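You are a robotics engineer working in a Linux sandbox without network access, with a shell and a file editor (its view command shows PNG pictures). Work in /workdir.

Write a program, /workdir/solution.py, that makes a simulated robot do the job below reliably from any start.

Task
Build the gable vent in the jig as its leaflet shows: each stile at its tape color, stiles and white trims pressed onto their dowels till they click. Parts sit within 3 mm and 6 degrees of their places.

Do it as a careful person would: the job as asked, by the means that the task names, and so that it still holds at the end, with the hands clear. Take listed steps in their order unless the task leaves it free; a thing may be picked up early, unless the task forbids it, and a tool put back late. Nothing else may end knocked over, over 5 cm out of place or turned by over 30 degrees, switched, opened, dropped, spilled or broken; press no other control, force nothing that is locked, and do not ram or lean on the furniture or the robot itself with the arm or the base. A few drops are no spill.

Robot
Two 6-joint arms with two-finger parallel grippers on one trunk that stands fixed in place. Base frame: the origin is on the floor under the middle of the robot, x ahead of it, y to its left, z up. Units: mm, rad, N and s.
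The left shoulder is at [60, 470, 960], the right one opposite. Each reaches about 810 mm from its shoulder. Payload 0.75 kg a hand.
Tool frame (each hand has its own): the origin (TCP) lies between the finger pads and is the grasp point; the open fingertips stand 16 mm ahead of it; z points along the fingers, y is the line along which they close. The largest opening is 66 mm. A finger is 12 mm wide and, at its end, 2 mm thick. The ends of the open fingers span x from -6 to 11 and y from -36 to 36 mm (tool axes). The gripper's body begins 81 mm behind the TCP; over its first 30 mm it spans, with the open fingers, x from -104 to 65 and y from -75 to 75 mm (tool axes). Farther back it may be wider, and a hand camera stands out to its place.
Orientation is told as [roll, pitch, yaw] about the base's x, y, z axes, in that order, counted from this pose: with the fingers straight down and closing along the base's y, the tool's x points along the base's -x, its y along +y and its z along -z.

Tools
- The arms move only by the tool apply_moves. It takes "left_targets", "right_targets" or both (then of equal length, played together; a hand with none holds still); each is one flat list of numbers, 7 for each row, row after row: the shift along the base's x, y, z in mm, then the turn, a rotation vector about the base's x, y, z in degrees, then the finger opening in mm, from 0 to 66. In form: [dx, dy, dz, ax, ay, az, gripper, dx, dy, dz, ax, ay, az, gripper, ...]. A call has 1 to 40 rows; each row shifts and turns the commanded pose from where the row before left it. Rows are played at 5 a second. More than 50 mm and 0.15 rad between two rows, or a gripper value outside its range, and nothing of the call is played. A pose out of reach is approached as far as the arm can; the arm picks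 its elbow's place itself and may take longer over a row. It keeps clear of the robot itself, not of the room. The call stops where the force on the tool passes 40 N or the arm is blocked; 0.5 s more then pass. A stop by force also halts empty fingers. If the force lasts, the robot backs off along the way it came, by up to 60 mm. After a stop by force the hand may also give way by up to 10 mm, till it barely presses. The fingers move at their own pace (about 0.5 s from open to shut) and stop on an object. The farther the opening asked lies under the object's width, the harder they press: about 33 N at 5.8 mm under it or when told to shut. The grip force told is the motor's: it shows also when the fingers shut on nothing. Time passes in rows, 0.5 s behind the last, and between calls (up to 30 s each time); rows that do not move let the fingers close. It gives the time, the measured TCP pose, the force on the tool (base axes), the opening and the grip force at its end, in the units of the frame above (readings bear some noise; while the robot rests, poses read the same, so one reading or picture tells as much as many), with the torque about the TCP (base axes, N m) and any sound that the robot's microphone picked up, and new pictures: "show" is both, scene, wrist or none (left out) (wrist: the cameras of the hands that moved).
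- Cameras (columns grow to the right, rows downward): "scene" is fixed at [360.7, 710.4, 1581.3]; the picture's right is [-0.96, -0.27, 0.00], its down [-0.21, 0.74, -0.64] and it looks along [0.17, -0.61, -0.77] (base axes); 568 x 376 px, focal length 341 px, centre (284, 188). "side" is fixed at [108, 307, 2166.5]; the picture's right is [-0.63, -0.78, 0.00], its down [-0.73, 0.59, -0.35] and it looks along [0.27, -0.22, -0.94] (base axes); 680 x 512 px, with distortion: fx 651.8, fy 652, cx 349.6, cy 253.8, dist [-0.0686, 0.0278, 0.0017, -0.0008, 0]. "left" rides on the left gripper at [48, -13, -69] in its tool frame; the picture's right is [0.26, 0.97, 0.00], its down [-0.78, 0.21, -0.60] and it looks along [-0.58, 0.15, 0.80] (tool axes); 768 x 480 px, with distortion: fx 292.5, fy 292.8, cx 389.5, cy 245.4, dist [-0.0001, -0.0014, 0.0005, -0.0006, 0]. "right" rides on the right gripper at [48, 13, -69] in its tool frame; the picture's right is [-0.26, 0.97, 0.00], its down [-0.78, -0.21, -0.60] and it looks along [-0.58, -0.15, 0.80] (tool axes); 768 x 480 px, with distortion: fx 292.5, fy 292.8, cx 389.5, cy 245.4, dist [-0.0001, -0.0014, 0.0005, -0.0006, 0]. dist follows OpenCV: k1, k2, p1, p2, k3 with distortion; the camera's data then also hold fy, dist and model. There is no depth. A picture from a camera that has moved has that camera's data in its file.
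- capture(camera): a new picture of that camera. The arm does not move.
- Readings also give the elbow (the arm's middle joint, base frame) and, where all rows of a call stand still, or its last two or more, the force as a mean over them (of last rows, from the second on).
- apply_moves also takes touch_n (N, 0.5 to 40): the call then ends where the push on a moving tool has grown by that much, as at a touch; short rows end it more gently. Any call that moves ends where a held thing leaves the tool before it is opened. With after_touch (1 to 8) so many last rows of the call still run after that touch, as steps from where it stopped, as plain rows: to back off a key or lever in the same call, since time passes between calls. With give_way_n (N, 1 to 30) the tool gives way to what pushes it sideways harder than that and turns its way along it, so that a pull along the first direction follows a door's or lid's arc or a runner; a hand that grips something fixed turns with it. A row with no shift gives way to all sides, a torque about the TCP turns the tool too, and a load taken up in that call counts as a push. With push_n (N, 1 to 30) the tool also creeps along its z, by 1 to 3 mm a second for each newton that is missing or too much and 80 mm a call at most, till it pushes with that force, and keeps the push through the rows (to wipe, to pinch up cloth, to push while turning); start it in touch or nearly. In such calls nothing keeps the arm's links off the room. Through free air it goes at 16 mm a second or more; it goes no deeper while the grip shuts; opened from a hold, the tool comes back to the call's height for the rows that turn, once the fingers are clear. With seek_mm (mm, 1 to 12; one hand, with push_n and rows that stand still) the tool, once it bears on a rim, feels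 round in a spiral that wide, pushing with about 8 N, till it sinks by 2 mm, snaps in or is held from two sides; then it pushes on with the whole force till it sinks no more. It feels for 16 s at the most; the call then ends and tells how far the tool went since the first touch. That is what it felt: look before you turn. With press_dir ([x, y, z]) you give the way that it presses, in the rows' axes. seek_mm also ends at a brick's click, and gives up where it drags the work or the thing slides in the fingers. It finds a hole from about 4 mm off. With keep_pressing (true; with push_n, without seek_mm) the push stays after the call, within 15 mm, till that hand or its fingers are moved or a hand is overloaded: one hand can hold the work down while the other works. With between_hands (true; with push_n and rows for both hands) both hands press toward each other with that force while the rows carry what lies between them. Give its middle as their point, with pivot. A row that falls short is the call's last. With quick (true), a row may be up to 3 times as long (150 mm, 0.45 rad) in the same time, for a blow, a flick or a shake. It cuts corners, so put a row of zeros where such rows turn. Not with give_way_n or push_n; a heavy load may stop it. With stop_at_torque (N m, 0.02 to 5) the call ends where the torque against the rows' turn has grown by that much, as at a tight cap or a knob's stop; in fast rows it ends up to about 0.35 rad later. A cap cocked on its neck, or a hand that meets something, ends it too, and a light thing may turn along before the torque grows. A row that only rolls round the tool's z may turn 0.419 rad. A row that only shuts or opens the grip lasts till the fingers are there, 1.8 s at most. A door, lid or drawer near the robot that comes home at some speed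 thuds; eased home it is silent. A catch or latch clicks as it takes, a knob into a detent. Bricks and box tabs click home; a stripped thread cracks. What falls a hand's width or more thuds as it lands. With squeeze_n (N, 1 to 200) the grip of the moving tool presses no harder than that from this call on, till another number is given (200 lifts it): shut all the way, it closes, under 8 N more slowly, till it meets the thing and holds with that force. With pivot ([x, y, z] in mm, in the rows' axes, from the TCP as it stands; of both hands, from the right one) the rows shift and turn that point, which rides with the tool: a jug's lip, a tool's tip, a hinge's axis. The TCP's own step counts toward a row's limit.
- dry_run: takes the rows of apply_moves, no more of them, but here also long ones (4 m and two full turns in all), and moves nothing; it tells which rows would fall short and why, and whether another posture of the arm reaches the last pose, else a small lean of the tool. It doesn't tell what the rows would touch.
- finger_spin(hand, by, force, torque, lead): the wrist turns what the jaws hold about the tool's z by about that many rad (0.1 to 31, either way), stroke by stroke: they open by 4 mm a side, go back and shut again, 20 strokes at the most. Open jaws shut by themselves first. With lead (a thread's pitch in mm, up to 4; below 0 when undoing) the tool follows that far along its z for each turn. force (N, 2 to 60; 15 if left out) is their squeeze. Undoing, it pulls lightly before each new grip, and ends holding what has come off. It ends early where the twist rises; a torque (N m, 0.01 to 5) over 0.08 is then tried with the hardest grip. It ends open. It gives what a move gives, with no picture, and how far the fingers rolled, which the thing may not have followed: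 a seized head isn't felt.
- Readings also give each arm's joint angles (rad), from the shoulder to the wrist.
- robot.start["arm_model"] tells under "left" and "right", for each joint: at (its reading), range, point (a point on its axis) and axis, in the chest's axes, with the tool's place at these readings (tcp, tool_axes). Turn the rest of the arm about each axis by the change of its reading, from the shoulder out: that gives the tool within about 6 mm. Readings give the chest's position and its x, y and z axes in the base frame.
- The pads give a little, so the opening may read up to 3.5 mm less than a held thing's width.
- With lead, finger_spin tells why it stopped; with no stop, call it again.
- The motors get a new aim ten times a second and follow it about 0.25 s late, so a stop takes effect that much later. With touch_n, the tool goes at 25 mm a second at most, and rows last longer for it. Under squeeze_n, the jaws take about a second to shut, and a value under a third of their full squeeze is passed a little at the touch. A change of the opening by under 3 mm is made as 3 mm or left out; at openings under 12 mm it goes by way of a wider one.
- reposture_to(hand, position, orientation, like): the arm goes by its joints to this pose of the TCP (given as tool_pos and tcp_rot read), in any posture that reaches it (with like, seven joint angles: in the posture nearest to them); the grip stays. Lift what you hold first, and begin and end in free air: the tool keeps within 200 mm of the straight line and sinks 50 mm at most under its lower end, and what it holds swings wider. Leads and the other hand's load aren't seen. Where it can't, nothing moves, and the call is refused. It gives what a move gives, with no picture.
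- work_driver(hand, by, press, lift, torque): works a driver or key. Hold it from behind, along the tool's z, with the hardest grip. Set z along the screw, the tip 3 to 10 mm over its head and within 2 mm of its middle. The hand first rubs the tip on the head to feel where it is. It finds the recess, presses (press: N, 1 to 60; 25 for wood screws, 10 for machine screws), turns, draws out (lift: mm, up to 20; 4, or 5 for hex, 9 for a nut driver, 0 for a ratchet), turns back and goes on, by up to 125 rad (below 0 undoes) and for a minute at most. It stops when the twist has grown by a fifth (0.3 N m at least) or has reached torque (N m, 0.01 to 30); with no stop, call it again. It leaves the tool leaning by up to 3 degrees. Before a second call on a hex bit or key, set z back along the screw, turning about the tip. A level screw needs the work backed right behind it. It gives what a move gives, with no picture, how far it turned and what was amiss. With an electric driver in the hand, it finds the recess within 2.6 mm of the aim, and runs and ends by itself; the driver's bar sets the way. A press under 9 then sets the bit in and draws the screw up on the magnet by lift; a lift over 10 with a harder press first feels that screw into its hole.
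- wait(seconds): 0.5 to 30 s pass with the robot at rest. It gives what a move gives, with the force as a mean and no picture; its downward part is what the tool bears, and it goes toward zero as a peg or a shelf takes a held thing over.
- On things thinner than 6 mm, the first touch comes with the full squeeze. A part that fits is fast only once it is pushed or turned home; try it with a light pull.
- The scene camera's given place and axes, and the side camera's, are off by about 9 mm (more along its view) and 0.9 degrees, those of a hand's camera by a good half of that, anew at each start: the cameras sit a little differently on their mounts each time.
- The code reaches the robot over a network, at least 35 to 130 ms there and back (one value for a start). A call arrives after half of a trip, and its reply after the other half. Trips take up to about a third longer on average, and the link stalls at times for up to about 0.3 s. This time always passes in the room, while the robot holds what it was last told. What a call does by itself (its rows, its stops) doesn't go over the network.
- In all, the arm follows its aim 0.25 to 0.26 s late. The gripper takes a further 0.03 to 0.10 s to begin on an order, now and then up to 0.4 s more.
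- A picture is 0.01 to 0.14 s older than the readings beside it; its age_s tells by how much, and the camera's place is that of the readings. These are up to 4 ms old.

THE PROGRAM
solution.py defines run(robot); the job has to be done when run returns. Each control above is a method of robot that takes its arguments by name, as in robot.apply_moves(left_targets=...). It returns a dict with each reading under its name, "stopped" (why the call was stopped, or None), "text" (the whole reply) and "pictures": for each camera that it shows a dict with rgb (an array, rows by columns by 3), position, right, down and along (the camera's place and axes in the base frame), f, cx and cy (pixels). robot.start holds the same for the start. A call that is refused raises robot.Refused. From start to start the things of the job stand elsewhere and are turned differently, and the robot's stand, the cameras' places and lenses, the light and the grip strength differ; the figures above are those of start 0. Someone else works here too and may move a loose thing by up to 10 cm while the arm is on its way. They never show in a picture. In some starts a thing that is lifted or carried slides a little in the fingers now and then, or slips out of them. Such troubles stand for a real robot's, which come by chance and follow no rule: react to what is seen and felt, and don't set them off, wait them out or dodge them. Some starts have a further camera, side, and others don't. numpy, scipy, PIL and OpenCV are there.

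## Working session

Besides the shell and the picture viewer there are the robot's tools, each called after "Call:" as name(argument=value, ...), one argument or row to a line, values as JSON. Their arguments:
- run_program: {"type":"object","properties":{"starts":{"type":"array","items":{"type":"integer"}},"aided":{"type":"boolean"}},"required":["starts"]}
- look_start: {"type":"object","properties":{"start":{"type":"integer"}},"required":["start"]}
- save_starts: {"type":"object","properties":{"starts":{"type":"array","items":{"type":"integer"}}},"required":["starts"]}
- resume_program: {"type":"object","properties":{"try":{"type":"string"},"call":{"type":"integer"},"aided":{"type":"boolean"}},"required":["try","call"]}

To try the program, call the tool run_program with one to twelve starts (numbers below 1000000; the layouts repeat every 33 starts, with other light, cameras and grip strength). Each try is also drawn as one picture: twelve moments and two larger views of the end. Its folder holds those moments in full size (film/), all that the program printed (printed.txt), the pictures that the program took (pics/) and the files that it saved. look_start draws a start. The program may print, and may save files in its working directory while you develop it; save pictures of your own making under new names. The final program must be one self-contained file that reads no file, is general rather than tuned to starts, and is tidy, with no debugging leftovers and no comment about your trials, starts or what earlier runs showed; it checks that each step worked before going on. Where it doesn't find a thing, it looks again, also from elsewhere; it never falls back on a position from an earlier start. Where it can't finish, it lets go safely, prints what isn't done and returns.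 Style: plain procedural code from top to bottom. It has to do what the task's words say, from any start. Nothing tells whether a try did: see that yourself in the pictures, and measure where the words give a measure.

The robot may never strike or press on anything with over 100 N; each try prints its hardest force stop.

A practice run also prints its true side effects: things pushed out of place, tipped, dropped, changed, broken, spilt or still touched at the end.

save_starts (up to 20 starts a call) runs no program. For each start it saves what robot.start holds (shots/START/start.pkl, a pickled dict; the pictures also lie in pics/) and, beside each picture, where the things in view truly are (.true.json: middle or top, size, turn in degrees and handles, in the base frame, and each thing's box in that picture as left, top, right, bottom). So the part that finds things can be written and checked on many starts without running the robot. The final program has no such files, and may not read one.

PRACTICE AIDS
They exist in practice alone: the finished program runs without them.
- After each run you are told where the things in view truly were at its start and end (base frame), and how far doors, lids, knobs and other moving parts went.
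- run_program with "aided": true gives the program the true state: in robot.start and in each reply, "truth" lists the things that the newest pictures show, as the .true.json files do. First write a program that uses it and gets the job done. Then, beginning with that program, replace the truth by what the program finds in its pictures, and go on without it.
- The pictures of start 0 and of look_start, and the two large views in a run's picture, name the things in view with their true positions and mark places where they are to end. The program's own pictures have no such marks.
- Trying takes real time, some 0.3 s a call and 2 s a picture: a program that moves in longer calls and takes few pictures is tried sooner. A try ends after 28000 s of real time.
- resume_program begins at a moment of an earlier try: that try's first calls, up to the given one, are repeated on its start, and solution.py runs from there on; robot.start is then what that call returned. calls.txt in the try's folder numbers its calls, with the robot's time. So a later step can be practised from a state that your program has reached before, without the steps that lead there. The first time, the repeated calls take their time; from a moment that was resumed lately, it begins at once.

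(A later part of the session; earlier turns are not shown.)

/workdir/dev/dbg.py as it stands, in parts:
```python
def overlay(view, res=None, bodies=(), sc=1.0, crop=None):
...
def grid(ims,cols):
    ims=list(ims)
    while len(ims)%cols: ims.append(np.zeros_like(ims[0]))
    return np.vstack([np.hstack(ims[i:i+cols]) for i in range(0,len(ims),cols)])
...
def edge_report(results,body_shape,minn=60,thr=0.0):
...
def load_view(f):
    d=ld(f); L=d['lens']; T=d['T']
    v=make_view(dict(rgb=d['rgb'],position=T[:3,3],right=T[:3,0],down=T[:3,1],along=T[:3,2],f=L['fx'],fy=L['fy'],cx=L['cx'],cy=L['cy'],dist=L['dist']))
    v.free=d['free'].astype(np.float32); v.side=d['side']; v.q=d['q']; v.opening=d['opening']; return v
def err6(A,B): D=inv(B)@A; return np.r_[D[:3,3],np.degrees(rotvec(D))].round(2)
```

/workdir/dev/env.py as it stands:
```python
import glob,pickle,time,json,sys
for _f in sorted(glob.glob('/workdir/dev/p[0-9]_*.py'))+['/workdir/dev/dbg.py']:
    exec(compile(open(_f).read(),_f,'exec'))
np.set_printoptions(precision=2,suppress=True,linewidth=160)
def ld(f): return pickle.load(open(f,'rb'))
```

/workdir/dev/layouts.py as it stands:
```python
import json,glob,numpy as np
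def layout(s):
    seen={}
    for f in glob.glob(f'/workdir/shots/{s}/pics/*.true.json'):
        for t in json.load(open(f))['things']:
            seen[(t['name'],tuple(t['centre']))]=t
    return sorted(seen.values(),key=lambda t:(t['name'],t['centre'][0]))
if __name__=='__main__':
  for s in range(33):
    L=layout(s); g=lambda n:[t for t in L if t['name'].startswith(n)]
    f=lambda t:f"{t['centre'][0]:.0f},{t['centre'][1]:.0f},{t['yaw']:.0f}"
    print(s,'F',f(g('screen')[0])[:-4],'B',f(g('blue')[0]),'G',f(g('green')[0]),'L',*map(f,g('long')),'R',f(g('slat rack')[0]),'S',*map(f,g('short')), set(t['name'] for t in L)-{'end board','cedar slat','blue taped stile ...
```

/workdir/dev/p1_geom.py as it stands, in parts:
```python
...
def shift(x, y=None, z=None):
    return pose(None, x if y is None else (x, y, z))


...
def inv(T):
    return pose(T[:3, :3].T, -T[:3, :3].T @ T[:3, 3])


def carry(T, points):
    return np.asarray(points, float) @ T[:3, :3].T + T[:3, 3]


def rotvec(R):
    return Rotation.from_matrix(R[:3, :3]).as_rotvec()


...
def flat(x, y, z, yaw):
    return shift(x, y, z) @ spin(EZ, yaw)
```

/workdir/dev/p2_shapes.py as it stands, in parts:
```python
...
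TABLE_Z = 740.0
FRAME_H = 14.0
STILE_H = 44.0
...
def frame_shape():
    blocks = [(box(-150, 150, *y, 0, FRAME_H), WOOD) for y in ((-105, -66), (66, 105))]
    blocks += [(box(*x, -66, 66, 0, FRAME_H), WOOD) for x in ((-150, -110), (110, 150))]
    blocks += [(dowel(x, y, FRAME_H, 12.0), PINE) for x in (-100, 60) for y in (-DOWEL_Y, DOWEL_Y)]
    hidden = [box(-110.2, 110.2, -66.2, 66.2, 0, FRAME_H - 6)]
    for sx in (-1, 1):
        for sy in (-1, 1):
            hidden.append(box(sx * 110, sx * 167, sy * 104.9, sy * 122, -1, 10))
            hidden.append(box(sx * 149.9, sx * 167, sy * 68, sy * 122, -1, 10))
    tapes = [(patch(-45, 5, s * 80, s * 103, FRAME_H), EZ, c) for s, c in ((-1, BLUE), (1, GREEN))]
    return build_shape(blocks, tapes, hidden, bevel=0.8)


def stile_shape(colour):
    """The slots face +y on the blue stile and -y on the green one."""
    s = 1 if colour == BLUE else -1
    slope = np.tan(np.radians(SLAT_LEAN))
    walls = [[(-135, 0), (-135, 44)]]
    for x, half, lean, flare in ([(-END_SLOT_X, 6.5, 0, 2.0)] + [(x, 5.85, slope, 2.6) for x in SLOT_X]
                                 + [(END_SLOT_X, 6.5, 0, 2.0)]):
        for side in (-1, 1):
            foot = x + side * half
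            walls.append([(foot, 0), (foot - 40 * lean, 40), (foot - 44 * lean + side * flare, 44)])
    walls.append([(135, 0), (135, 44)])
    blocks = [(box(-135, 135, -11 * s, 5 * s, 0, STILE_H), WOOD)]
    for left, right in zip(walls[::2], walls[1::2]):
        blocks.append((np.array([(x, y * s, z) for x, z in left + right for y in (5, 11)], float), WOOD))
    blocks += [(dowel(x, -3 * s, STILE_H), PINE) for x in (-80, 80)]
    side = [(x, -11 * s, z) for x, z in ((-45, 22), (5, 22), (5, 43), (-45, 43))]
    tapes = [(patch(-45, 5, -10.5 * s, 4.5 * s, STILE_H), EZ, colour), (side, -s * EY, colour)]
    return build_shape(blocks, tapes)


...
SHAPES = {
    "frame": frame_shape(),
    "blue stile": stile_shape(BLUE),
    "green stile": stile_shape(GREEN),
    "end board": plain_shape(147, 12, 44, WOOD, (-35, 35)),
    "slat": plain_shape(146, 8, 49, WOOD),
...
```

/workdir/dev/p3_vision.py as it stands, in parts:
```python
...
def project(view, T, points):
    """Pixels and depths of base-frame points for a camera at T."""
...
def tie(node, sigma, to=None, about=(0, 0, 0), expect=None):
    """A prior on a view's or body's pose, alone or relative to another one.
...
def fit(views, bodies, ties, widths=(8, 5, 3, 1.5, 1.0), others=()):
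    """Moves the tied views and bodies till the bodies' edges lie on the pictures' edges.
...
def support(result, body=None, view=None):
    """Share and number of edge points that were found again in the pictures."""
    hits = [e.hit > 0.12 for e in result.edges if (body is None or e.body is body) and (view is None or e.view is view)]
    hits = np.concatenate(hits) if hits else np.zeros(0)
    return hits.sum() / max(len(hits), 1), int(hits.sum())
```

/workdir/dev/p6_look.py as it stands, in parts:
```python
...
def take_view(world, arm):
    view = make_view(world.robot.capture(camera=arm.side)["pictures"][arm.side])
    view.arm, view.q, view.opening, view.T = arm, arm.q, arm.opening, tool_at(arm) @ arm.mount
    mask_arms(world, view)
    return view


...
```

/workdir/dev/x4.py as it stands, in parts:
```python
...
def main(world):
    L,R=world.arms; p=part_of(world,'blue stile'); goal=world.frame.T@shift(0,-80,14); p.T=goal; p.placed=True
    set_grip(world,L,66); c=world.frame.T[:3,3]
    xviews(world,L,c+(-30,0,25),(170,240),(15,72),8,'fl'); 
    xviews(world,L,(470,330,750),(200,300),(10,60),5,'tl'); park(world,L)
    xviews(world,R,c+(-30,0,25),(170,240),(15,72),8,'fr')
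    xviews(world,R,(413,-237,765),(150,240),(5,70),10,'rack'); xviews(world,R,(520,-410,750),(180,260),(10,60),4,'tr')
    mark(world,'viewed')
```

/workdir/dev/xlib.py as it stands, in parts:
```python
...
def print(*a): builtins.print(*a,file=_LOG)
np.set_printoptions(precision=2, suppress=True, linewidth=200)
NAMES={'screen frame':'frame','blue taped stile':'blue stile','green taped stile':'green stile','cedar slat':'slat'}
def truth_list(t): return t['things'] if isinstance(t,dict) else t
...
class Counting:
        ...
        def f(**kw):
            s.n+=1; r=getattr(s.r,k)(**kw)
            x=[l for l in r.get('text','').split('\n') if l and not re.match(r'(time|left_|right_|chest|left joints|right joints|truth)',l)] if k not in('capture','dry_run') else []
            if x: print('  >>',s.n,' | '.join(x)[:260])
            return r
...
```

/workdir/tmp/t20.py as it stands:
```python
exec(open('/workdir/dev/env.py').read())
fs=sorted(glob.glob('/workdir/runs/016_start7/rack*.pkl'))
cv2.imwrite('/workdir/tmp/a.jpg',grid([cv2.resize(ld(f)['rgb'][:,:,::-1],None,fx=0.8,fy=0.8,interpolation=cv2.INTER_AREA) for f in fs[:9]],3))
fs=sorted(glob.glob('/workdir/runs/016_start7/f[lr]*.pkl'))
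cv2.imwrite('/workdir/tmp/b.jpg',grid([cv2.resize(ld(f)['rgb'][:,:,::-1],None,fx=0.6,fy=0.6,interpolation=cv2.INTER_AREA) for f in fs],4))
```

View /workdir/tmp/a.jpg

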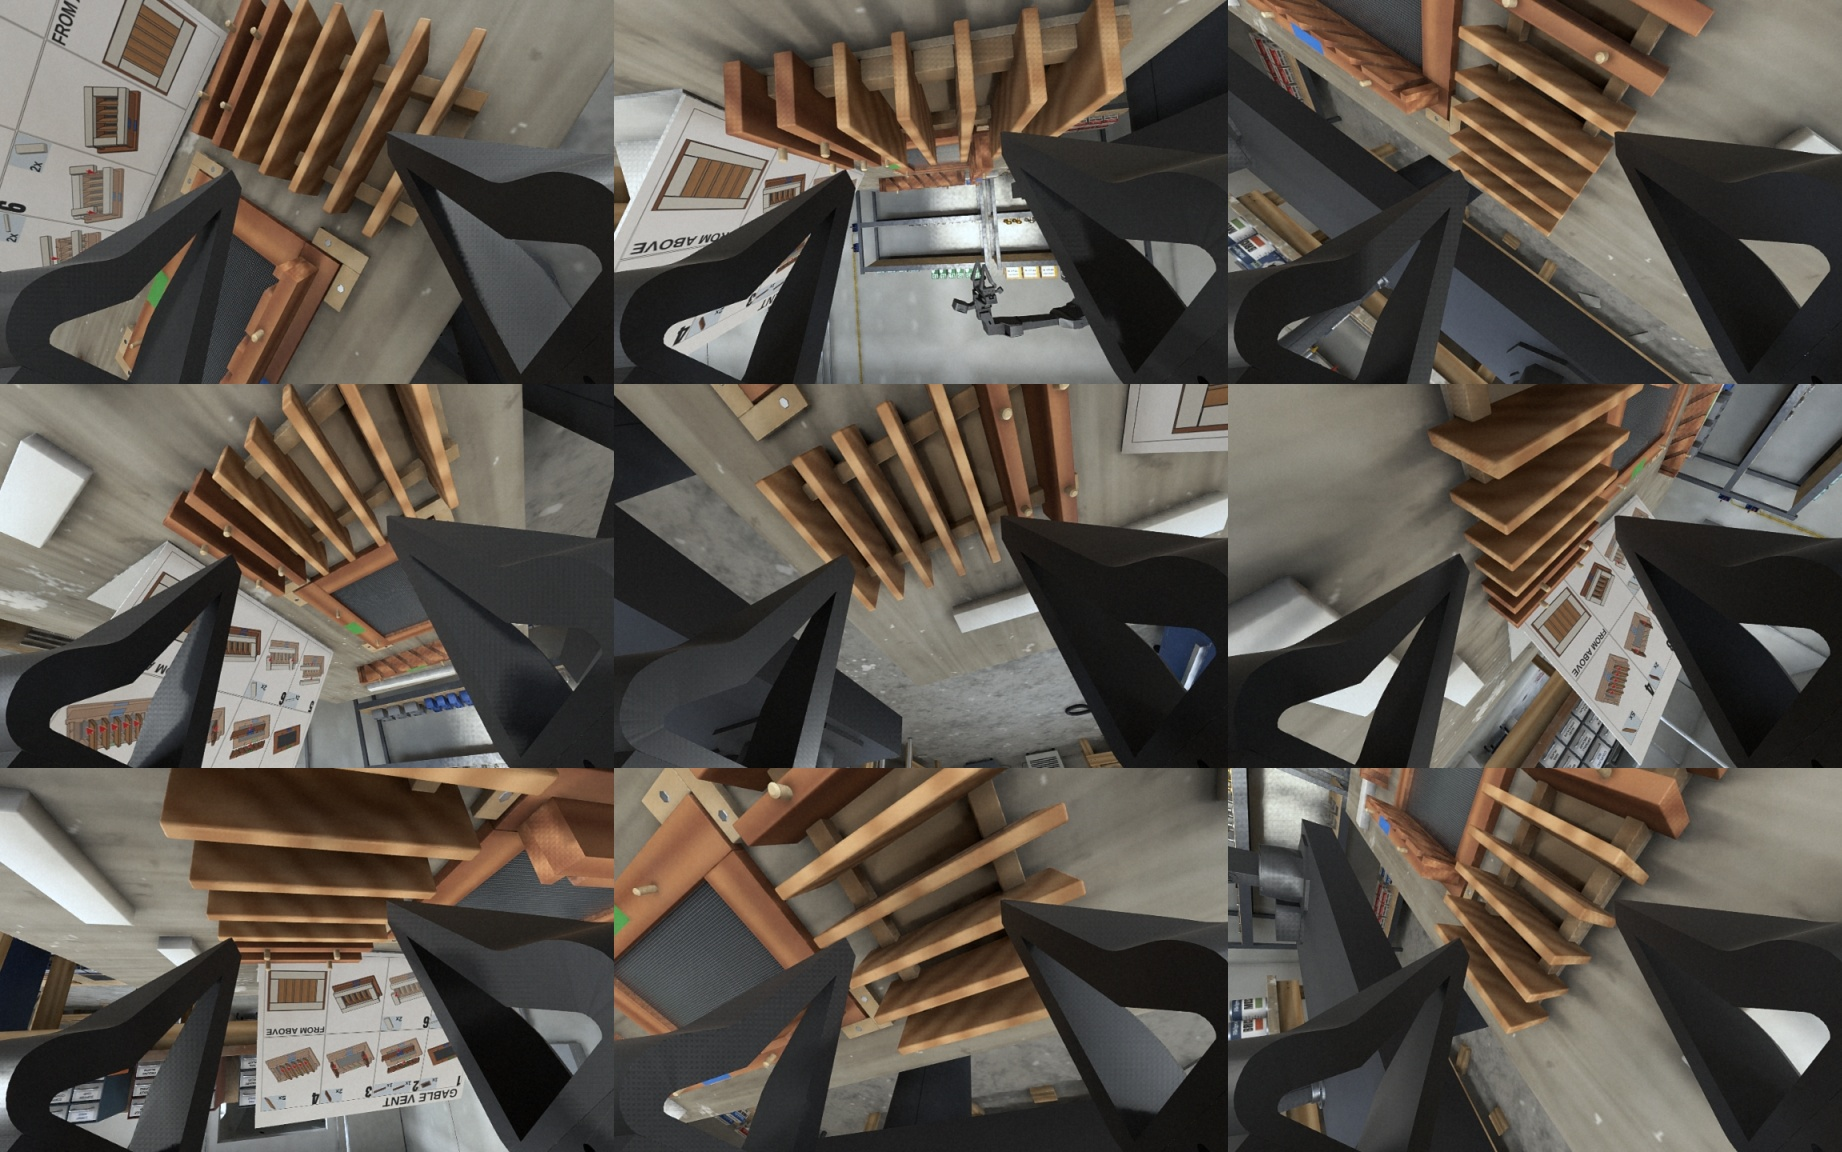

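View /workdir/tmp/b.jpg

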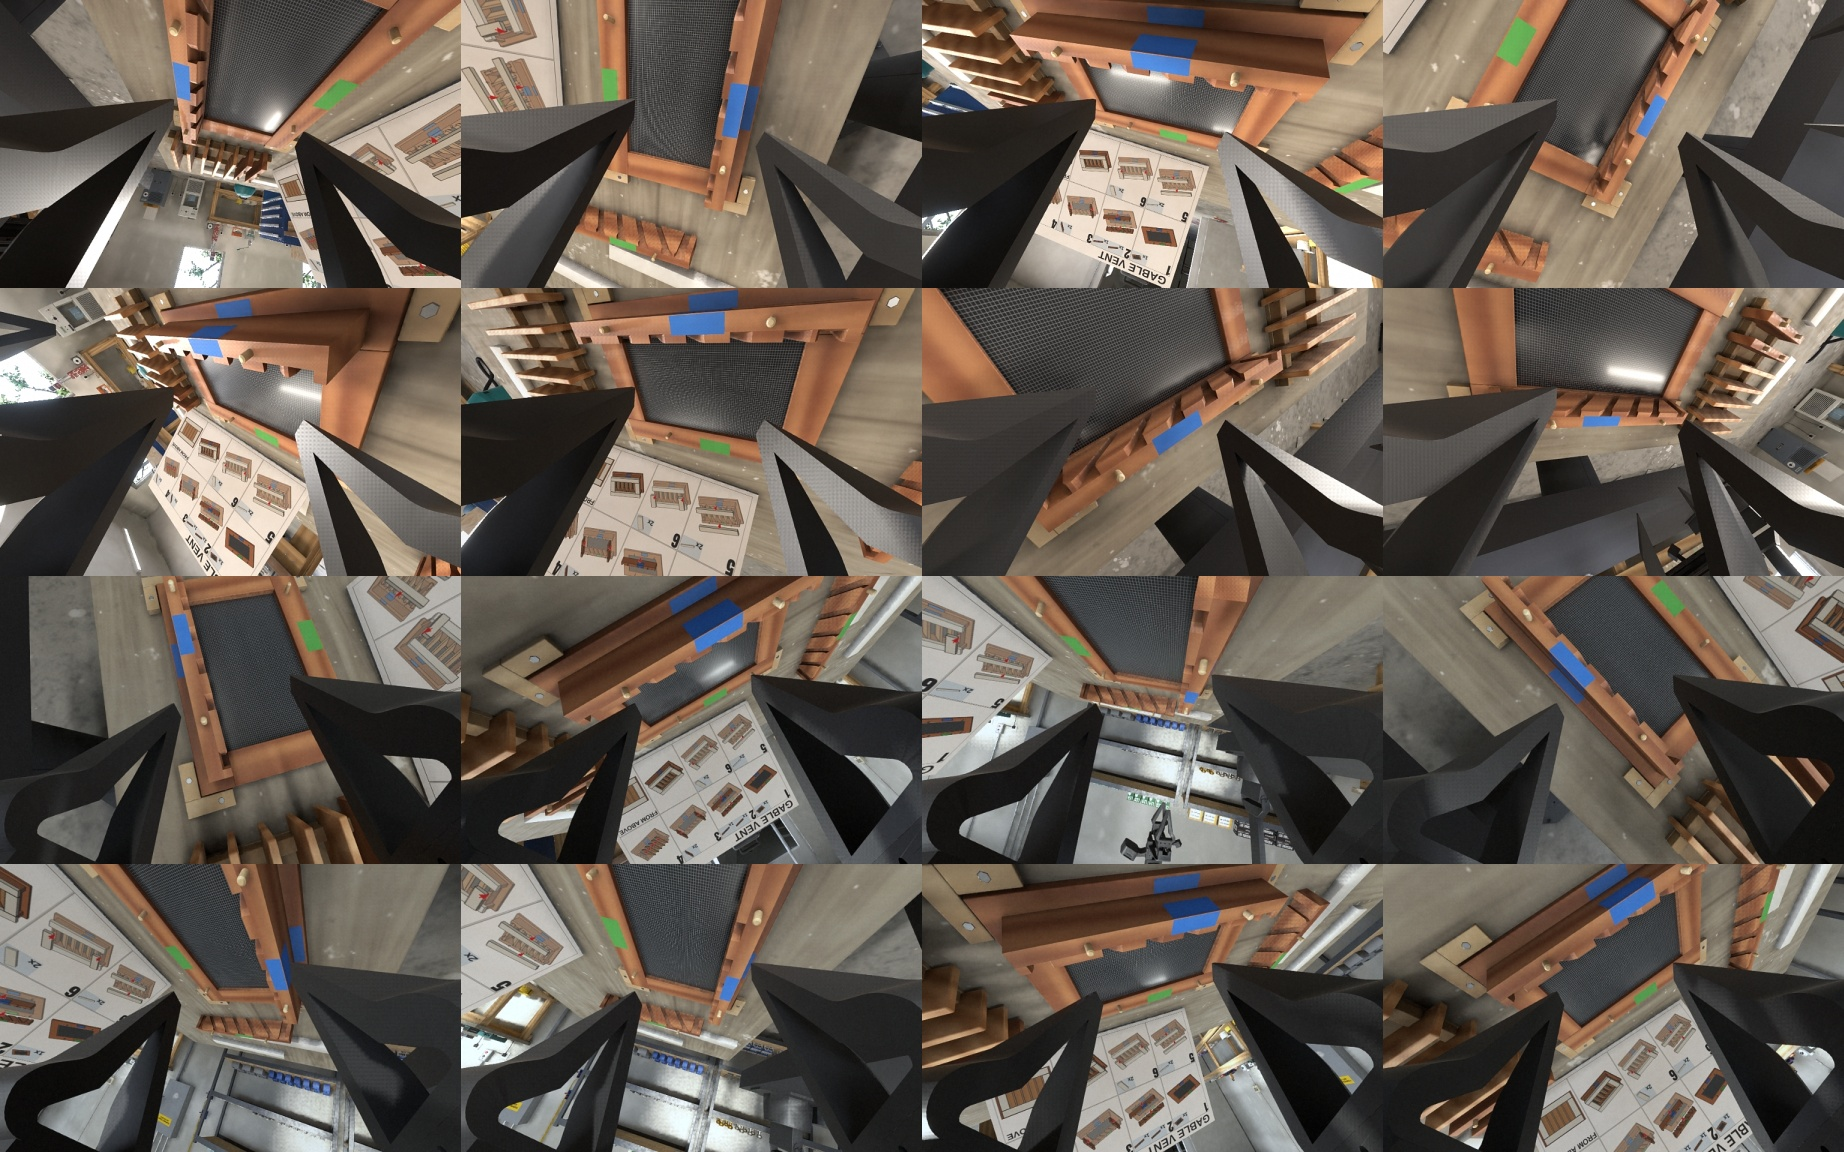

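```bash
cd /workdir; cat > tmp/t21.py <<'E'
exec(open('/workdir/dev/env.py').read())
W=ld('/workdir/runs/016_start7/viewed.pkl')
fr=Bag(kind='frame',shape=SHAPES['frame'],T=W.frame.T.copy()); st=Bag(kind='blue stile',shape=SHAPES['blue stile'],T=W.frame.T@shift(0,-80,FRAME_H))
V=[load_view(f) for f in sorted(glob.glob('/workdir/runs/016_start7/f[lr]*.pkl'))]
T0=[v.T.copy() for v in V]
r=fit(V,[fr,st],[tie(st,(2,1))]+[tie(v,(3,1),about=(0,0,85)) for v in V],(6,4,3,1.5,1,1))
print('stile',err6(st.T,fr.T),support(r,fr),support(r,st))
print(np.array([np.r_[carry(v.T,(0,0,85))-carry(t,(0,0,85)),np.degrees(rotvec(v.T@inv(t)))] for v,t in zip(V,T0)]))
print('frame');edge_report([r],fr.shape,40,0.15);print('stile');edge_report([r],st.shape,30,0.2)
E
python3 tmp/t21.py
```

```text
stile [ -0.09 -79.03  14.22   0.19  -0.01   0.01] (np.float64(0.8400972507948382), 4492) (np.float64(0.767692074556751), 5066)
[[-0.76 -0.38 -0.49 -0.   -0.03  0.4 ]
 [-1.16 -0.65 -0.89  0.08 -0.12  0.07]
 [-1.06  0.04 -0.7  -0.15 -0.22  0.09]
 [-1.68 -0.68 -0.18 -0.01 -0.05  0.12]
 [-1.94 -0.75 -0.61  0.05 -0.11  0.28]
 [-2.45 -0.05 -0.93 -0.25 -0.23  0.  ]
 [-0.68 -0.96 -0.14 -0.05 -0.21  0.1 ]
 [-0.35 -0.35 -0.16 -0.07  0.06  0.18]
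 [-1.02  0.17 -0.91 -0.02 -0.11  0.09]
 [-0.68 -0.74 -0.97  0.06 -0.06  0.12]
 [-0.41 -0.05 -1.1   0.2  -0.14  0.15]
 [ 0.18 -0.17 -0.54  0.01  0.12  0.23]
 [-0.19 -1.77 -0.6   0.35 -0.06  0.25]
 [-0.21 -1.25 -0.92  0.35 -0.2   0.11]
 [-0.34 -0.74 -1.02  0.17 -0.18  0.17]
 [-0.91 -0.56 -0.87  0.09 -0.21  0.07]]
frame
0 [0. 1. 0.] [-150.     0.     0.7] 42 move [0.21 0.   0.04] rms px 0.14
0 [0. 1. 0.] [149.8   0.   13.7] 331 move [0.17 0.   0.  ] rms px 0.33
0 [1. 0. 0.] [   0.  -105.     0.6] 322 move [-0.    0.24  1.37] rms px 0.36
0 [1. 0. 0.] [   0.  -104.9   13.6] 659 move [-0.   -0.18 -0.02] rms px 0.21
0 [1. 0. 0.] [  0.  -66.1  13.4] 233 move [-0.    0.09  0.83] rms px 0.43
0 [1. 0. 0.] [ 0.  66.2 13.8] 664 move [ 0.    0.06 -0.2 ] rms px 0.08
0 [1. 0. 0.] [  0.  104.7  13.8] 526 move [-0.    0.21 -0.16] rms px 0.21
2 [1. 0. 0.] [   0.  -103.    14.1] 161 move [0.  0.2 0.1] rms px 0.2
3 [0. 1. 0.] [-45.    0.   14.1] 64 move [ 0.04 -0.    0.4 ] rms px 0.21
3 [0. 1. 0.] [ 5.   0.  14.1] 76 move [-0.15  0.    0.34] rms px 0.22
3 [1. 0. 0.] [ 0.  80.  14.1] 163 move [-0.   -0.65  0.37] rms px 0.12
4 [0 0 0] [60.5 82.5 21.6] 69 move [-0.13  0.1   0.33] rms px 0.45
stile
0 [-0.6  0.   0.8] [-38.6  11.  -32.4] 49 move [-0.04 -0.23 -0.04] rms px 0.29
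0 [-0.6  0.   0.8] [-31.8  11.  -26.7] 48 move [-0.3   0.37 -0.26] rms px 0.33
0 [-0.6  0.   0.8] [-15.2  11.  -12.7] 55 move [-0.15 -0.19 -0.12] rms px 0.5
0 [-0.6  0.   0.8] [-8.3 11.  -7. ] 48 move [-0.21  0.8  -0.17] rms px 0.3
0 [-0.6  0.   0.8] [ 8.3 11.   7. ] 43 move [ 0.17 -0.17  0.14] rms px 0.4
0 [-0.6  0.   0.8] [15.2 11.  12.7] 44 move [-0.54  0.68 -0.46] rms px 0.4
0 [-0.6  0.   0.8] [31.8 11.  26.7] 36 move [-0.58  0.13 -0.49] rms px 0.34
0 [-0.6  0.   0.8] [38.6 11.  32.4] 35 move [-0.18  0.51 -0.16] rms px 0.3
0 [-0.6  0.   0.8] [55.2 11.  46.4] 39 move [-0.63  0.14 -0.53] rms px 0.29
0 [0. 0. 1.] [112.5  11.    0. ] 44 move [0.32 0.16 0.  ] rms px 0.27
0 [0. 1. 0.] [31.5  0.  44. ] 31 move [-1.    0.   -0.19] rms px 0.21
0 [ 0.8  0.  -0.6] [ 0.  11.   0.1] 42 move [-0.5   0.13 -0.75] rms px 0.2
0 [ 0.8  0.  -0.6] [12.5 11.  18.6] 34 move [-0.48  0.14 -0.72] rms px 0.16
0 [1. 0. 0.] [ 0.  5. 44.] 175 move [-0.   -0.89 -0.09] rms px 0.53
0 [1. 0. 0.] [ 0. 11.  0.] 143 move [0.   0.43 0.12] rms px 0.44
2 [0. 1. 0.] [-45.    0.   44.1] 87 move [ 0.42  0.   -0.04] rms px 0.37
2 [1. 0. 0.] [  0.  -11.1  22. ] 100 move [ 0.   -0.63 -1.13] rms px 0.19
2 [1. 0. 0.] [  0.  -11.1  43. ] 112 move [-0.   -0.23 -0.09] rms px 0.4
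4 [0 0 0] [-80.2  -2.7  50.8] 125 move [ 0.21  0.1  -0.02] rms px 0.27
4 [0 0 0] [80.3 -2.7 51.1] 131 move [ 0.39  0.11 -0.2 ] rms px 0.35
```

```bash
cd /workdir; sed -i 's/^FRAME_H = 14.0/FRAME_H = 12.0/; s/dowel(x, y, FRAME_H, 12.0)/dowel(x, y, FRAME_H, 14.0)/; s/((-45, 22), (5, 22), (5, 43), (-45, 43))/((-45, 21), (5, 21), (5, 43), (-45, 43))/' dev/p2_shapes.py; cat > tmp/t22.py <<'E'
exec(open('/workdir/dev/env.py').read())
W=ld('/workdir/runs/016_start7/viewed.pkl')
fr=Bag(kind='frame',shape=SHAPES['frame'],T=W.frame.T.copy()); st=Bag(kind='blue stile',shape=SHAPES['blue stile'],T=W.frame.T@shift(0,-79,FRAME_H))
V=[load_view(f) for f in sorted(glob.glob('/workdir/runs/016_start7/f[lr]*.pkl'))]
for v in V: v.T=shift(-1,0,-2)@v.T
r=fit(V,[fr,st],[tie(st,(2,1))]+[tie(v,(3,1),about=(0,0,85)) for v in V],(6,4,3,1.5,1,1))
print('stile',err6(st.T,fr.T),support(r,fr),support(r,st))
print('frame');edge_report([r],fr.shape,40,0.3)
ims=[]
for k in (0,6,12,13):
    v=V[k]; p=project(v,v.T,carry(fr.T,[(-100,82,19),(60,82,19)]))[0]
    for q in p:
        if 30<q[0]<730 and 30<q[1]<450: ims.append(overlay(v,r,sc=5,crop=(int(q[0])-28,int(q[1])-28,int(q[0])+28,int(q[1])+28)))
V=[load_view(f) for f in sorted(glob.glob('/workdir/runs/016_start7/rack*.pkl'))]
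for v in V: v.T=shift(0,0,-2)@v.T
P=[Bag(kind=p.kind,shape=SHAPES[p.kind],T=p.T.copy()) for p in W.parts if p.kind in('slat','end board')]
r=fit(V,P,[tie(p,(3,2)) for p in P]+[tie(v,(1,0.3),about=(0,0,85)) for v in V],(8,6,4,3,1.5,1,1))
R=flat(413,-237,740,-91)
for p in P: print(p.kind,err6(p.T,R),np.round(support(r,p),2))
for k in('slat','end board'): print(k); edge_report([r],SHAPES[k],30,0.0)
cv2.imwrite('/workdir/tmp/a.jpg',np.vstack([grid([overlay(V[k],r,sc=1.25) for k in(7,1)],2),cv2.resize(grid(ims[:6],6),(1920,320))]))
E
python3 tmp/t22.py
```

```text
stile [ -0.06 -79.02  12.14   0.24   0.01   0.02] (np.float64(0.8557924003707136), 4617) (np.float64(0.7747161241483724), 5117)
frame
0 [1. 0. 0.] [  0.  -66.1  11.4] 229 move [-0.    0.09  0.78] rms px 0.45
3 [0. 1. 0.] [-45.    0.   12.1] 62 move [ 0.02 -0.    0.46] rms px 0.22
3 [0. 1. 0.] [ 5.   0.  12.1] 64 move [-0.16  0.    0.38] rms px 0.2
3 [1. 0. 0.] [ 0.  80.  12.1] 165 move [-0.   -0.65  0.38] rms px 0.12
end board [-0.15 70.01  6.24  0.34 -0.06  0.35] [   0.89 1152.  ]
end board [ -0.39 104.24   6.17   0.38  -0.02   0.39] [  0.85 738.  ]
slat [   0.72 -101.03    5.93   -0.     -0.13    0.29] [  0.9 874. ]
slat [  0.47 -67.06   6.08  -0.28  -0.11   0.36] [   0.9 1435. ]
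slat [  0.23 -32.65   6.12   0.08  -0.05   0.33] [   0.91 1429.  ]
slat [ 0.06  1.52  6.14  0.12 -0.04  0.34] [   0.93 1331.  ]
slat [-0.05 35.78  6.25  0.33 -0.08  0.34] [   0.91 1274.  ]
slat
0 [0. 0. 1.] [-72.6  -3.8   0. ] 177 move [-0.1   0.15  0.  ] rms px 0.34
0 [0. 0. 1.] [-72.7   3.7   0. ] 240 move [-0.05 -0.21  0.  ] rms px 0.25
0 [0. 0. 1.] [72.7 -3.8  0. ] 405 move [0.02 0.01 0.  ] rms px 0.22
0 [0. 0. 1.] [72.7  3.7  0. ] 314 move [-0.07  0.01 -0.  ] rms px 0.27
0 [0. 1. 0.] [-72.8   0.   48.7] 99 move [-0.11  0.    0.22] rms px 0.41
0 [0. 1. 0.] [72.8  0.   0.4] 37 move [0.22 0.   0.15] rms px 0.17
0 [0. 1. 0.] [72.8  0.  48.6] 53 move [0.04 0.   0.23] rms px 0.51
0 [1. 0. 0.] [ 0.  -4.   0.6] 504 move [-0.    0.11 -0.04] rms px 0.37
0 [1. 0. 0.] [ 0.  -3.8 48.7] 1947 move [-0.   -0.01 -0.02] rms px 0.24
0 [1. 0. 0.] [0.  4.  0.6] 607 move [ 0.   -0.17 -0.27] rms px 0.39
0 [1. 0. 0.] [ 0.   3.8 48.7] 1978 move [ 0.    0.03 -0.02] rms px 0.14
end board
0 [0. 0. 1.] [-73.2  -5.8   0. ] 75 move [-0.18  0.12  0.  ] rms px 0.21
0 [0. 0. 1.] [73.3 -5.8  0. ] 96 move [-0.08 -0.02 -0.  ] rms px 0.11
0 [0. 0. 1.] [73.3  5.6  0. ] 101 move [-0.06  0.08 -0.  ] rms px 0.18
0 [1. 0. 0.] [ 0.  -5.9  0.5] 170 move [ 0.    0.03 -0.02] rms px 0.24
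0 [1. 0. 0.] [ 0.  -5.8 43.7] 621 move [ 0.   -0.03 -0.11] rms px 0.12
0 [1. 0. 0.] [0.  6.  0.7] 36 move [-0.   -0.14  0.02] rms px 0.37
0 [1. 0. 0.] [ 0.   5.7 43.8] 515 move [0.   0.06 0.07] rms px 0.21
4 [0 0 0] [-35.    0.6  51.1] 82 move [-0.12  0.1   0.09] rms px 0.37
4 [0 0 0] [35.   0.4 50.6] 97 move [0.01 0.08 0.1 ] rms px 0.29
```

View /workdir/tmp/a.jpg

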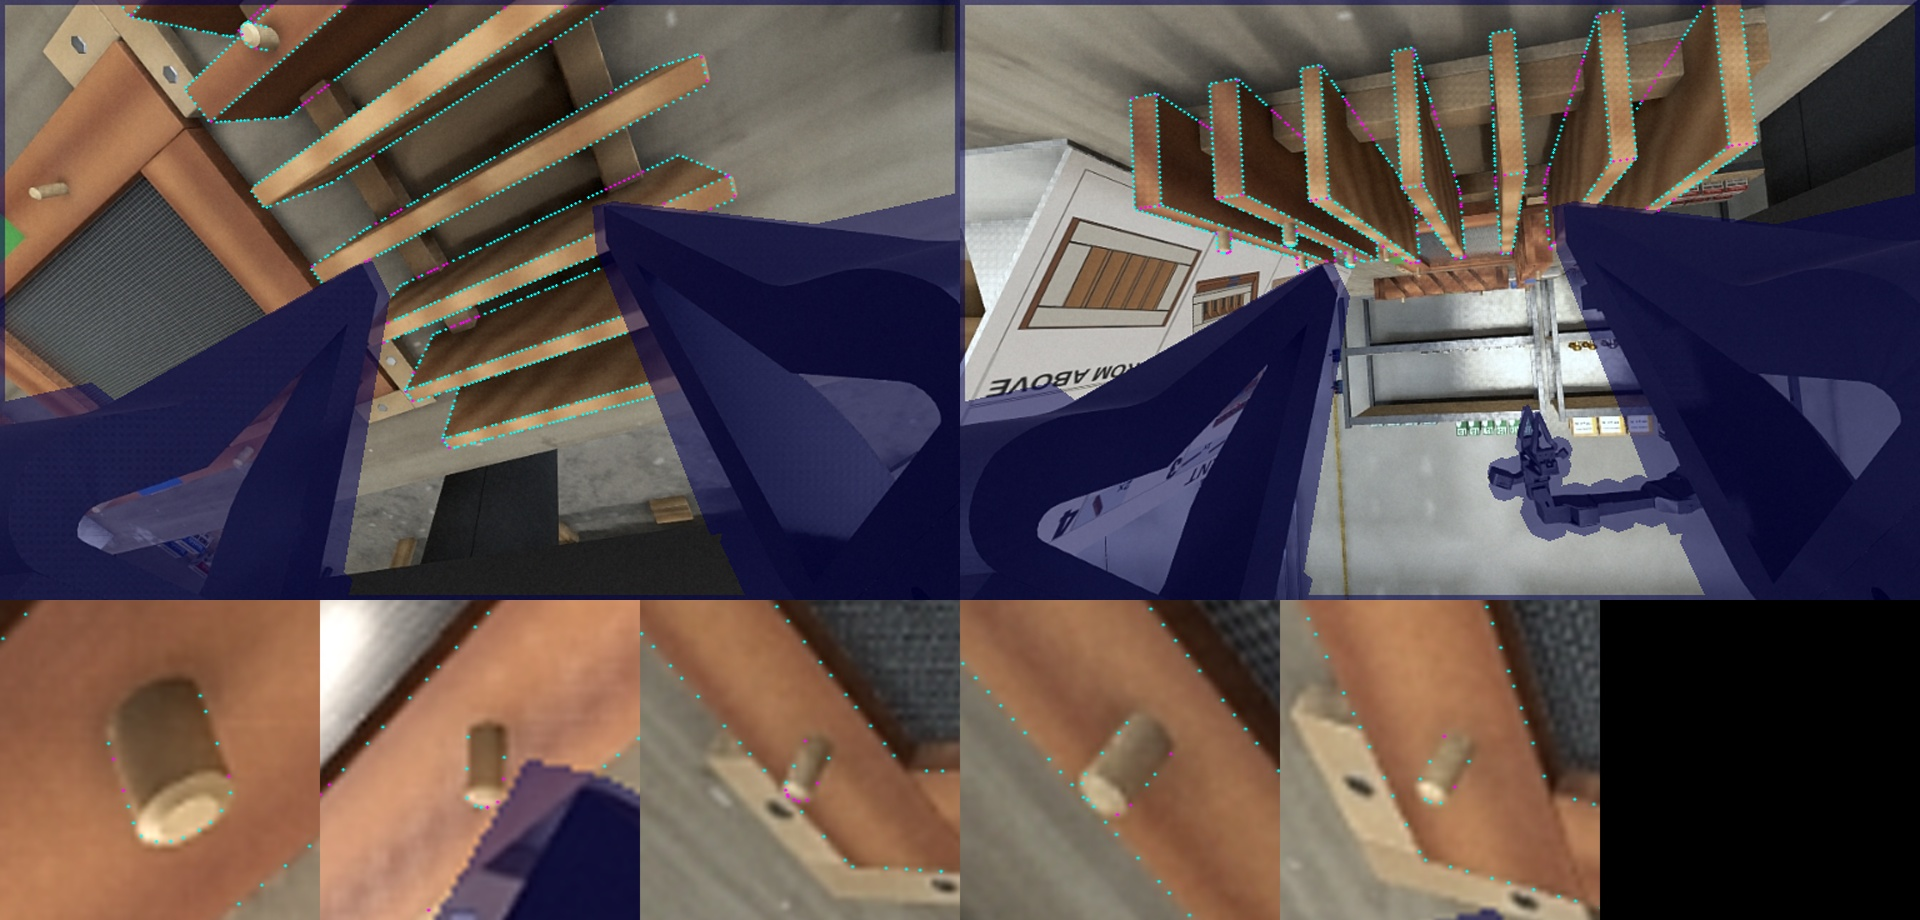

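```bash
cd /workdir
cat > tmp/t23.py <<'E'
exec(open('/workdir/dev/env.py').read())
W=ld('/workdir/runs/016_start7/viewed.pkl')
for pre,kinds in (('tl',('long trim','green stile')),('tr',('short trim',))):
    V=[load_view(f) for f in sorted(glob.glob(f'/workdir/runs/016_start7/{pre}*.pkl'))]
    for v in V: v.T=shift(0,0,-2)@v.T
    P=[Bag(kind=p.kind,shape=SHAPES[p.kind],T=p.T.copy(),T0=p.T) for p in W.parts if p.kind in kinds]
    r=fit(V,P,[tie(p,(3,2)) for p in P]+[tie(v,(1,0.3),about=(0,0,85)) for v in V],(8,6,4,3,1.5,1,1))
    for p in P: print(p.kind,err6(p.T,p.T0),np.round(support(r,p),2))
    for k in kinds: print(k); edge_report([r],SHAPES[k],30,0.3)
ims=[cv2.resize(ld(f'/workdir/shots/{s}/start.pkl')['pictures']['scene']['rgb'][:,:,::-1],(380,252),interpolation=cv2.INTER_AREA) for s in range(1,21)]
cv2.imwrite('/workdir/tmp/a.jpg',grid(ims,5))
E
python3 tmp/t23.py; python3 - <<'E'
import sys; sys.path.insert(0,'/workdir/dev')
from layouts import layout
for s in range(33):
    L=layout(s); g=lambda n:[t for t in L if t['name'].startswith(n)]
    f=lambda t:f"{t['centre'][0]:.0f},{t['centre'][1]:.0f},{t['yaw']:.0f}"
    print(s,'F',*[f(t)[:-4] for t in g('screen')],'B',*map(f,g('blue')),'G',*map(f,g('green')),'L',*map(f,g('long')),'R',*map(f,g('slat rack')),'S',*map(f,g('short')))
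E
```

```text
green stile [-0.04 -0.82  0.51 -0.08  0.08  0.27] [   0.76 1250.  ]
long trim [ 1.19  0.    0.48 -0.03  0.07 -0.28] [  0.81 877.  ]
long trim [ 0.84  0.2   0.74 -1.15  0.12 -0.12] [  0.79 486.  ]
long trim
1 [0. 1. 0.] [138.7   0.   17.8] 71 move [0.38 0.   0.02] rms px 0.19
1 [1. 0. 0.] [  0.  -19.8   0.4] 273 move [0.   0.46 0.38] rms px 0.45
1 [1. 0. 0.] [  0.  -19.8  17.8] 408 move [-0.   -0.24 -0.2 ] rms px 0.33
green stile
0 [1. 0. 0.] [ 0. -5. 44.] 36 move [-0.    0.59  0.17] rms px 0.43
3 [1. 0. 0.] [ 0.  10.5 44.1] 61 move [ 0.    0.39 -0.07] rms px 0.2
3 [1. 0. 0.] [ 0.  11.1 21. ] 33 move [-0.    0.05 -1.47] rms px 0.11
3 [1. 0. 0.] [ 0.  11.1 43. ] 48 move [ 0.   -0.29  0.21] rms px 0.38
short trim [-1.74 -0.45  0.54  0.01  0.08 -0.28] [  0.84 424.  ]
short trim [ 1.9   0.68  0.72 -0.   -0.19 -0.01] [  0.77 268.  ]
short trim
1 [0. 1. 0.] [-61.    0.    0.7] 39 move [0.24 0.   0.65] rms px 0.31
1 [1. 0. 0.] [  0.  -19.9   0.4] 43 move [0.   0.01 0.7 ] rms px 0.24
1 [1. 0. 0.] [ 0.  19.7 17.8] 172 move [-0.    0.22 -0.22] rms px 0.17
0 F 580,-20 B 594,169,0 G 642,236,11 L 556,429,162 563,323,-3 R 572,-306,-103 S 509,-491,172 639,-485,-94
1 F 430,-20 B 437,195,-1 G 388,247,1 L 441,493,10 460,338,14 R 454,-292,-96 S 321,-501,34 682,-337,139
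2 F 480,30 B 483,212,1 G 441,293,0 L 509,376,12 517,487,-7 R 442,-240,-94 S 479,-398,-2 645,-375,15
3 F 530,80 B 493,295,0 G 504,344,0 L 479,434,17 637,534,-176 R 531,-230,-93 S 413,-384,-43 689,-352,7
4 F 530,80 B 483,273,-4 G 525,337,8 L 512,409,-2 611,533,17 R 535,-184,-88 S 449,-404,-143 619,-334,176
5 F 580,30 B 707,239,-7 G 624,299,2 L 535,390,180 551,533,18 R 585,-242,-92 S 553,-364,10 572,-475,0
6 F 480,80 B 484,305,0 G 480,344,0 L 533,407,5 650,523,16 R 516,-217,-94 S 355,-414,66 567,-419,36
7 F 430,30 B 426,241,0 G 508,288,2 L 401,371,-4 568,501,-8 R 413,-237,-91 S 432,-420,176 615,-391,-1
8 F 480,130 B 505,330,7 G 546,411,0 L 440,574,176 477,474,-4 R 458,-133,-93 S 358,-347,118 638,-306,126
9 F 580,-20 B 545,180,-8 G 629,240,180 L 556,417,6 675,312,2 R 532,-276,-85 S 527,-526,-148 707,-428,62
10 F 480,80 B 508,273,-7 G 679,350,-180 L 450,531,167 536,420,-1 R 516,-228,-98 S 399,-387,95 499,-431,-116
11 F 430,30 B 412,221,3 G 491,282,1 L 405,519,10 427,360,-7 R 419,-248,-86 S 354,-452,-51 641,-411,-173
12 F 480,80 B 440,295,1 G 451,360,0 L 474,562,171 477,416,-3 R 459,-213,-84 S 393,-406,79 527,-346,-5
13 F 530,30 B 541,244,-5 G 530,294,0 L 502,508,12 581,361,-6 R 546,-251,-110 S 461,-482,-94 584,-464,12
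14 F 480,-70 B 433,126,8 G 466,203,4 L 456,410,146 470,281,0 R 491,-376,-83 S 436,-530,153 699,-389,-142
15 F 430,30 B 437,235,-3 G 388,295,1 L 423,388,-7 513,499,-17 R 441,-238,-86 S 418,-448,70 655,-392,-100
16 F 480,30 B 472,229,-170 G 507,301,-4 L 460,390,6 511,569,-9 R 485,-252,-89 S 406,-440,105 601,-438,-64
17 F 430,-20 B 414,184,1 G 469,237,-2 L 420,306,173 634,396,177 R 429,-299,-95 S 325,-444,49 632,-462,-80
18 F 530,-20 B 626,170,-5 G 519,233,0 L 495,460,154 499,316,176 R 487,-289,-75 S 407,-492,121 681,-471,-103
19 F 480,80 B 462,288,-3 G 475,356,-2 L 470,410,1 529,554,39 R 519,-234,-85 S 357,-398,-59 525,-390,179
20 F 480,30 B 485,233,4 G 507,291,1 L 509,390,5 518,491,-167 R 516,-264,-77 S 426,-463,50 718,-453,13
21 F 430,80 B 395,298,2 G 490,343,-1 L 386,554,-23 408,419,-2 R 392,-199,-86 S 408,-388,-127 655,-254,-4
22 F 480,-70 B 571,126,1 G 495,190,-1 L 502,247,3 560,363,20 R 456,-374,-96 S 384,-554,27 509,-559,-114
23 F 430,30 B 390,243,-6 G 433,300,-3 L 393,362,176 398,494,26 R 421,-258,-102 S 326,-458,-130 607,-372,-76
24 F 430,30 B 418,237,8 G 400,299,1 L 410,377,7 480,523,-155 R 460,-254,-83 S 359,-468,63 601,-396,13
25 F 580,80 B 599,263,-1 G 609,340,-1 L 583,394,2 601,500,-8 R 540,-192,-80 S 517,-372,151 746,-279,-135
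26 F 580,30 B 575,218,4 G 576,295,2 L 608,357,-1 637,491,6 R 571,-233,-90 S 509,-438,-89 655,-452,117
27 F 530,80 B 509,289,-7 G 524,356,1 L 492,562,142 494,412,0 R 479,-195,-98 S 450,-386,-46 648,-424,-40
28 F 530,80 B 537,298,-1 G 546,352,2 L 604,442,-175 624,532,-2 R 483,-182,-91 S 487,-362,56 631,-389,136
29 F 530,30 B 545,233,6 G 554,298,5 L 533,524,-167 598,390,-11 R 564,-231,-104 S 442,-461,65 734,-400,85
30 F 580,30 B 523,234,-3 G 547,282,1 L 576,548,18 578,400,-8 R S 495,-370,0 553,-468,1
31 F 480,80 B 539,292,4 G 509,346,-1 L 497,410,0 509,541,6 R 452,-206,-94 S 439,-392,107 608,-426,89
32 F 530,30 B 602,216,-179 G 713,273,175 L 597,362,0 629,448,11 R 478,-238,-85 S 420,-408,-91 603,-417,151
```

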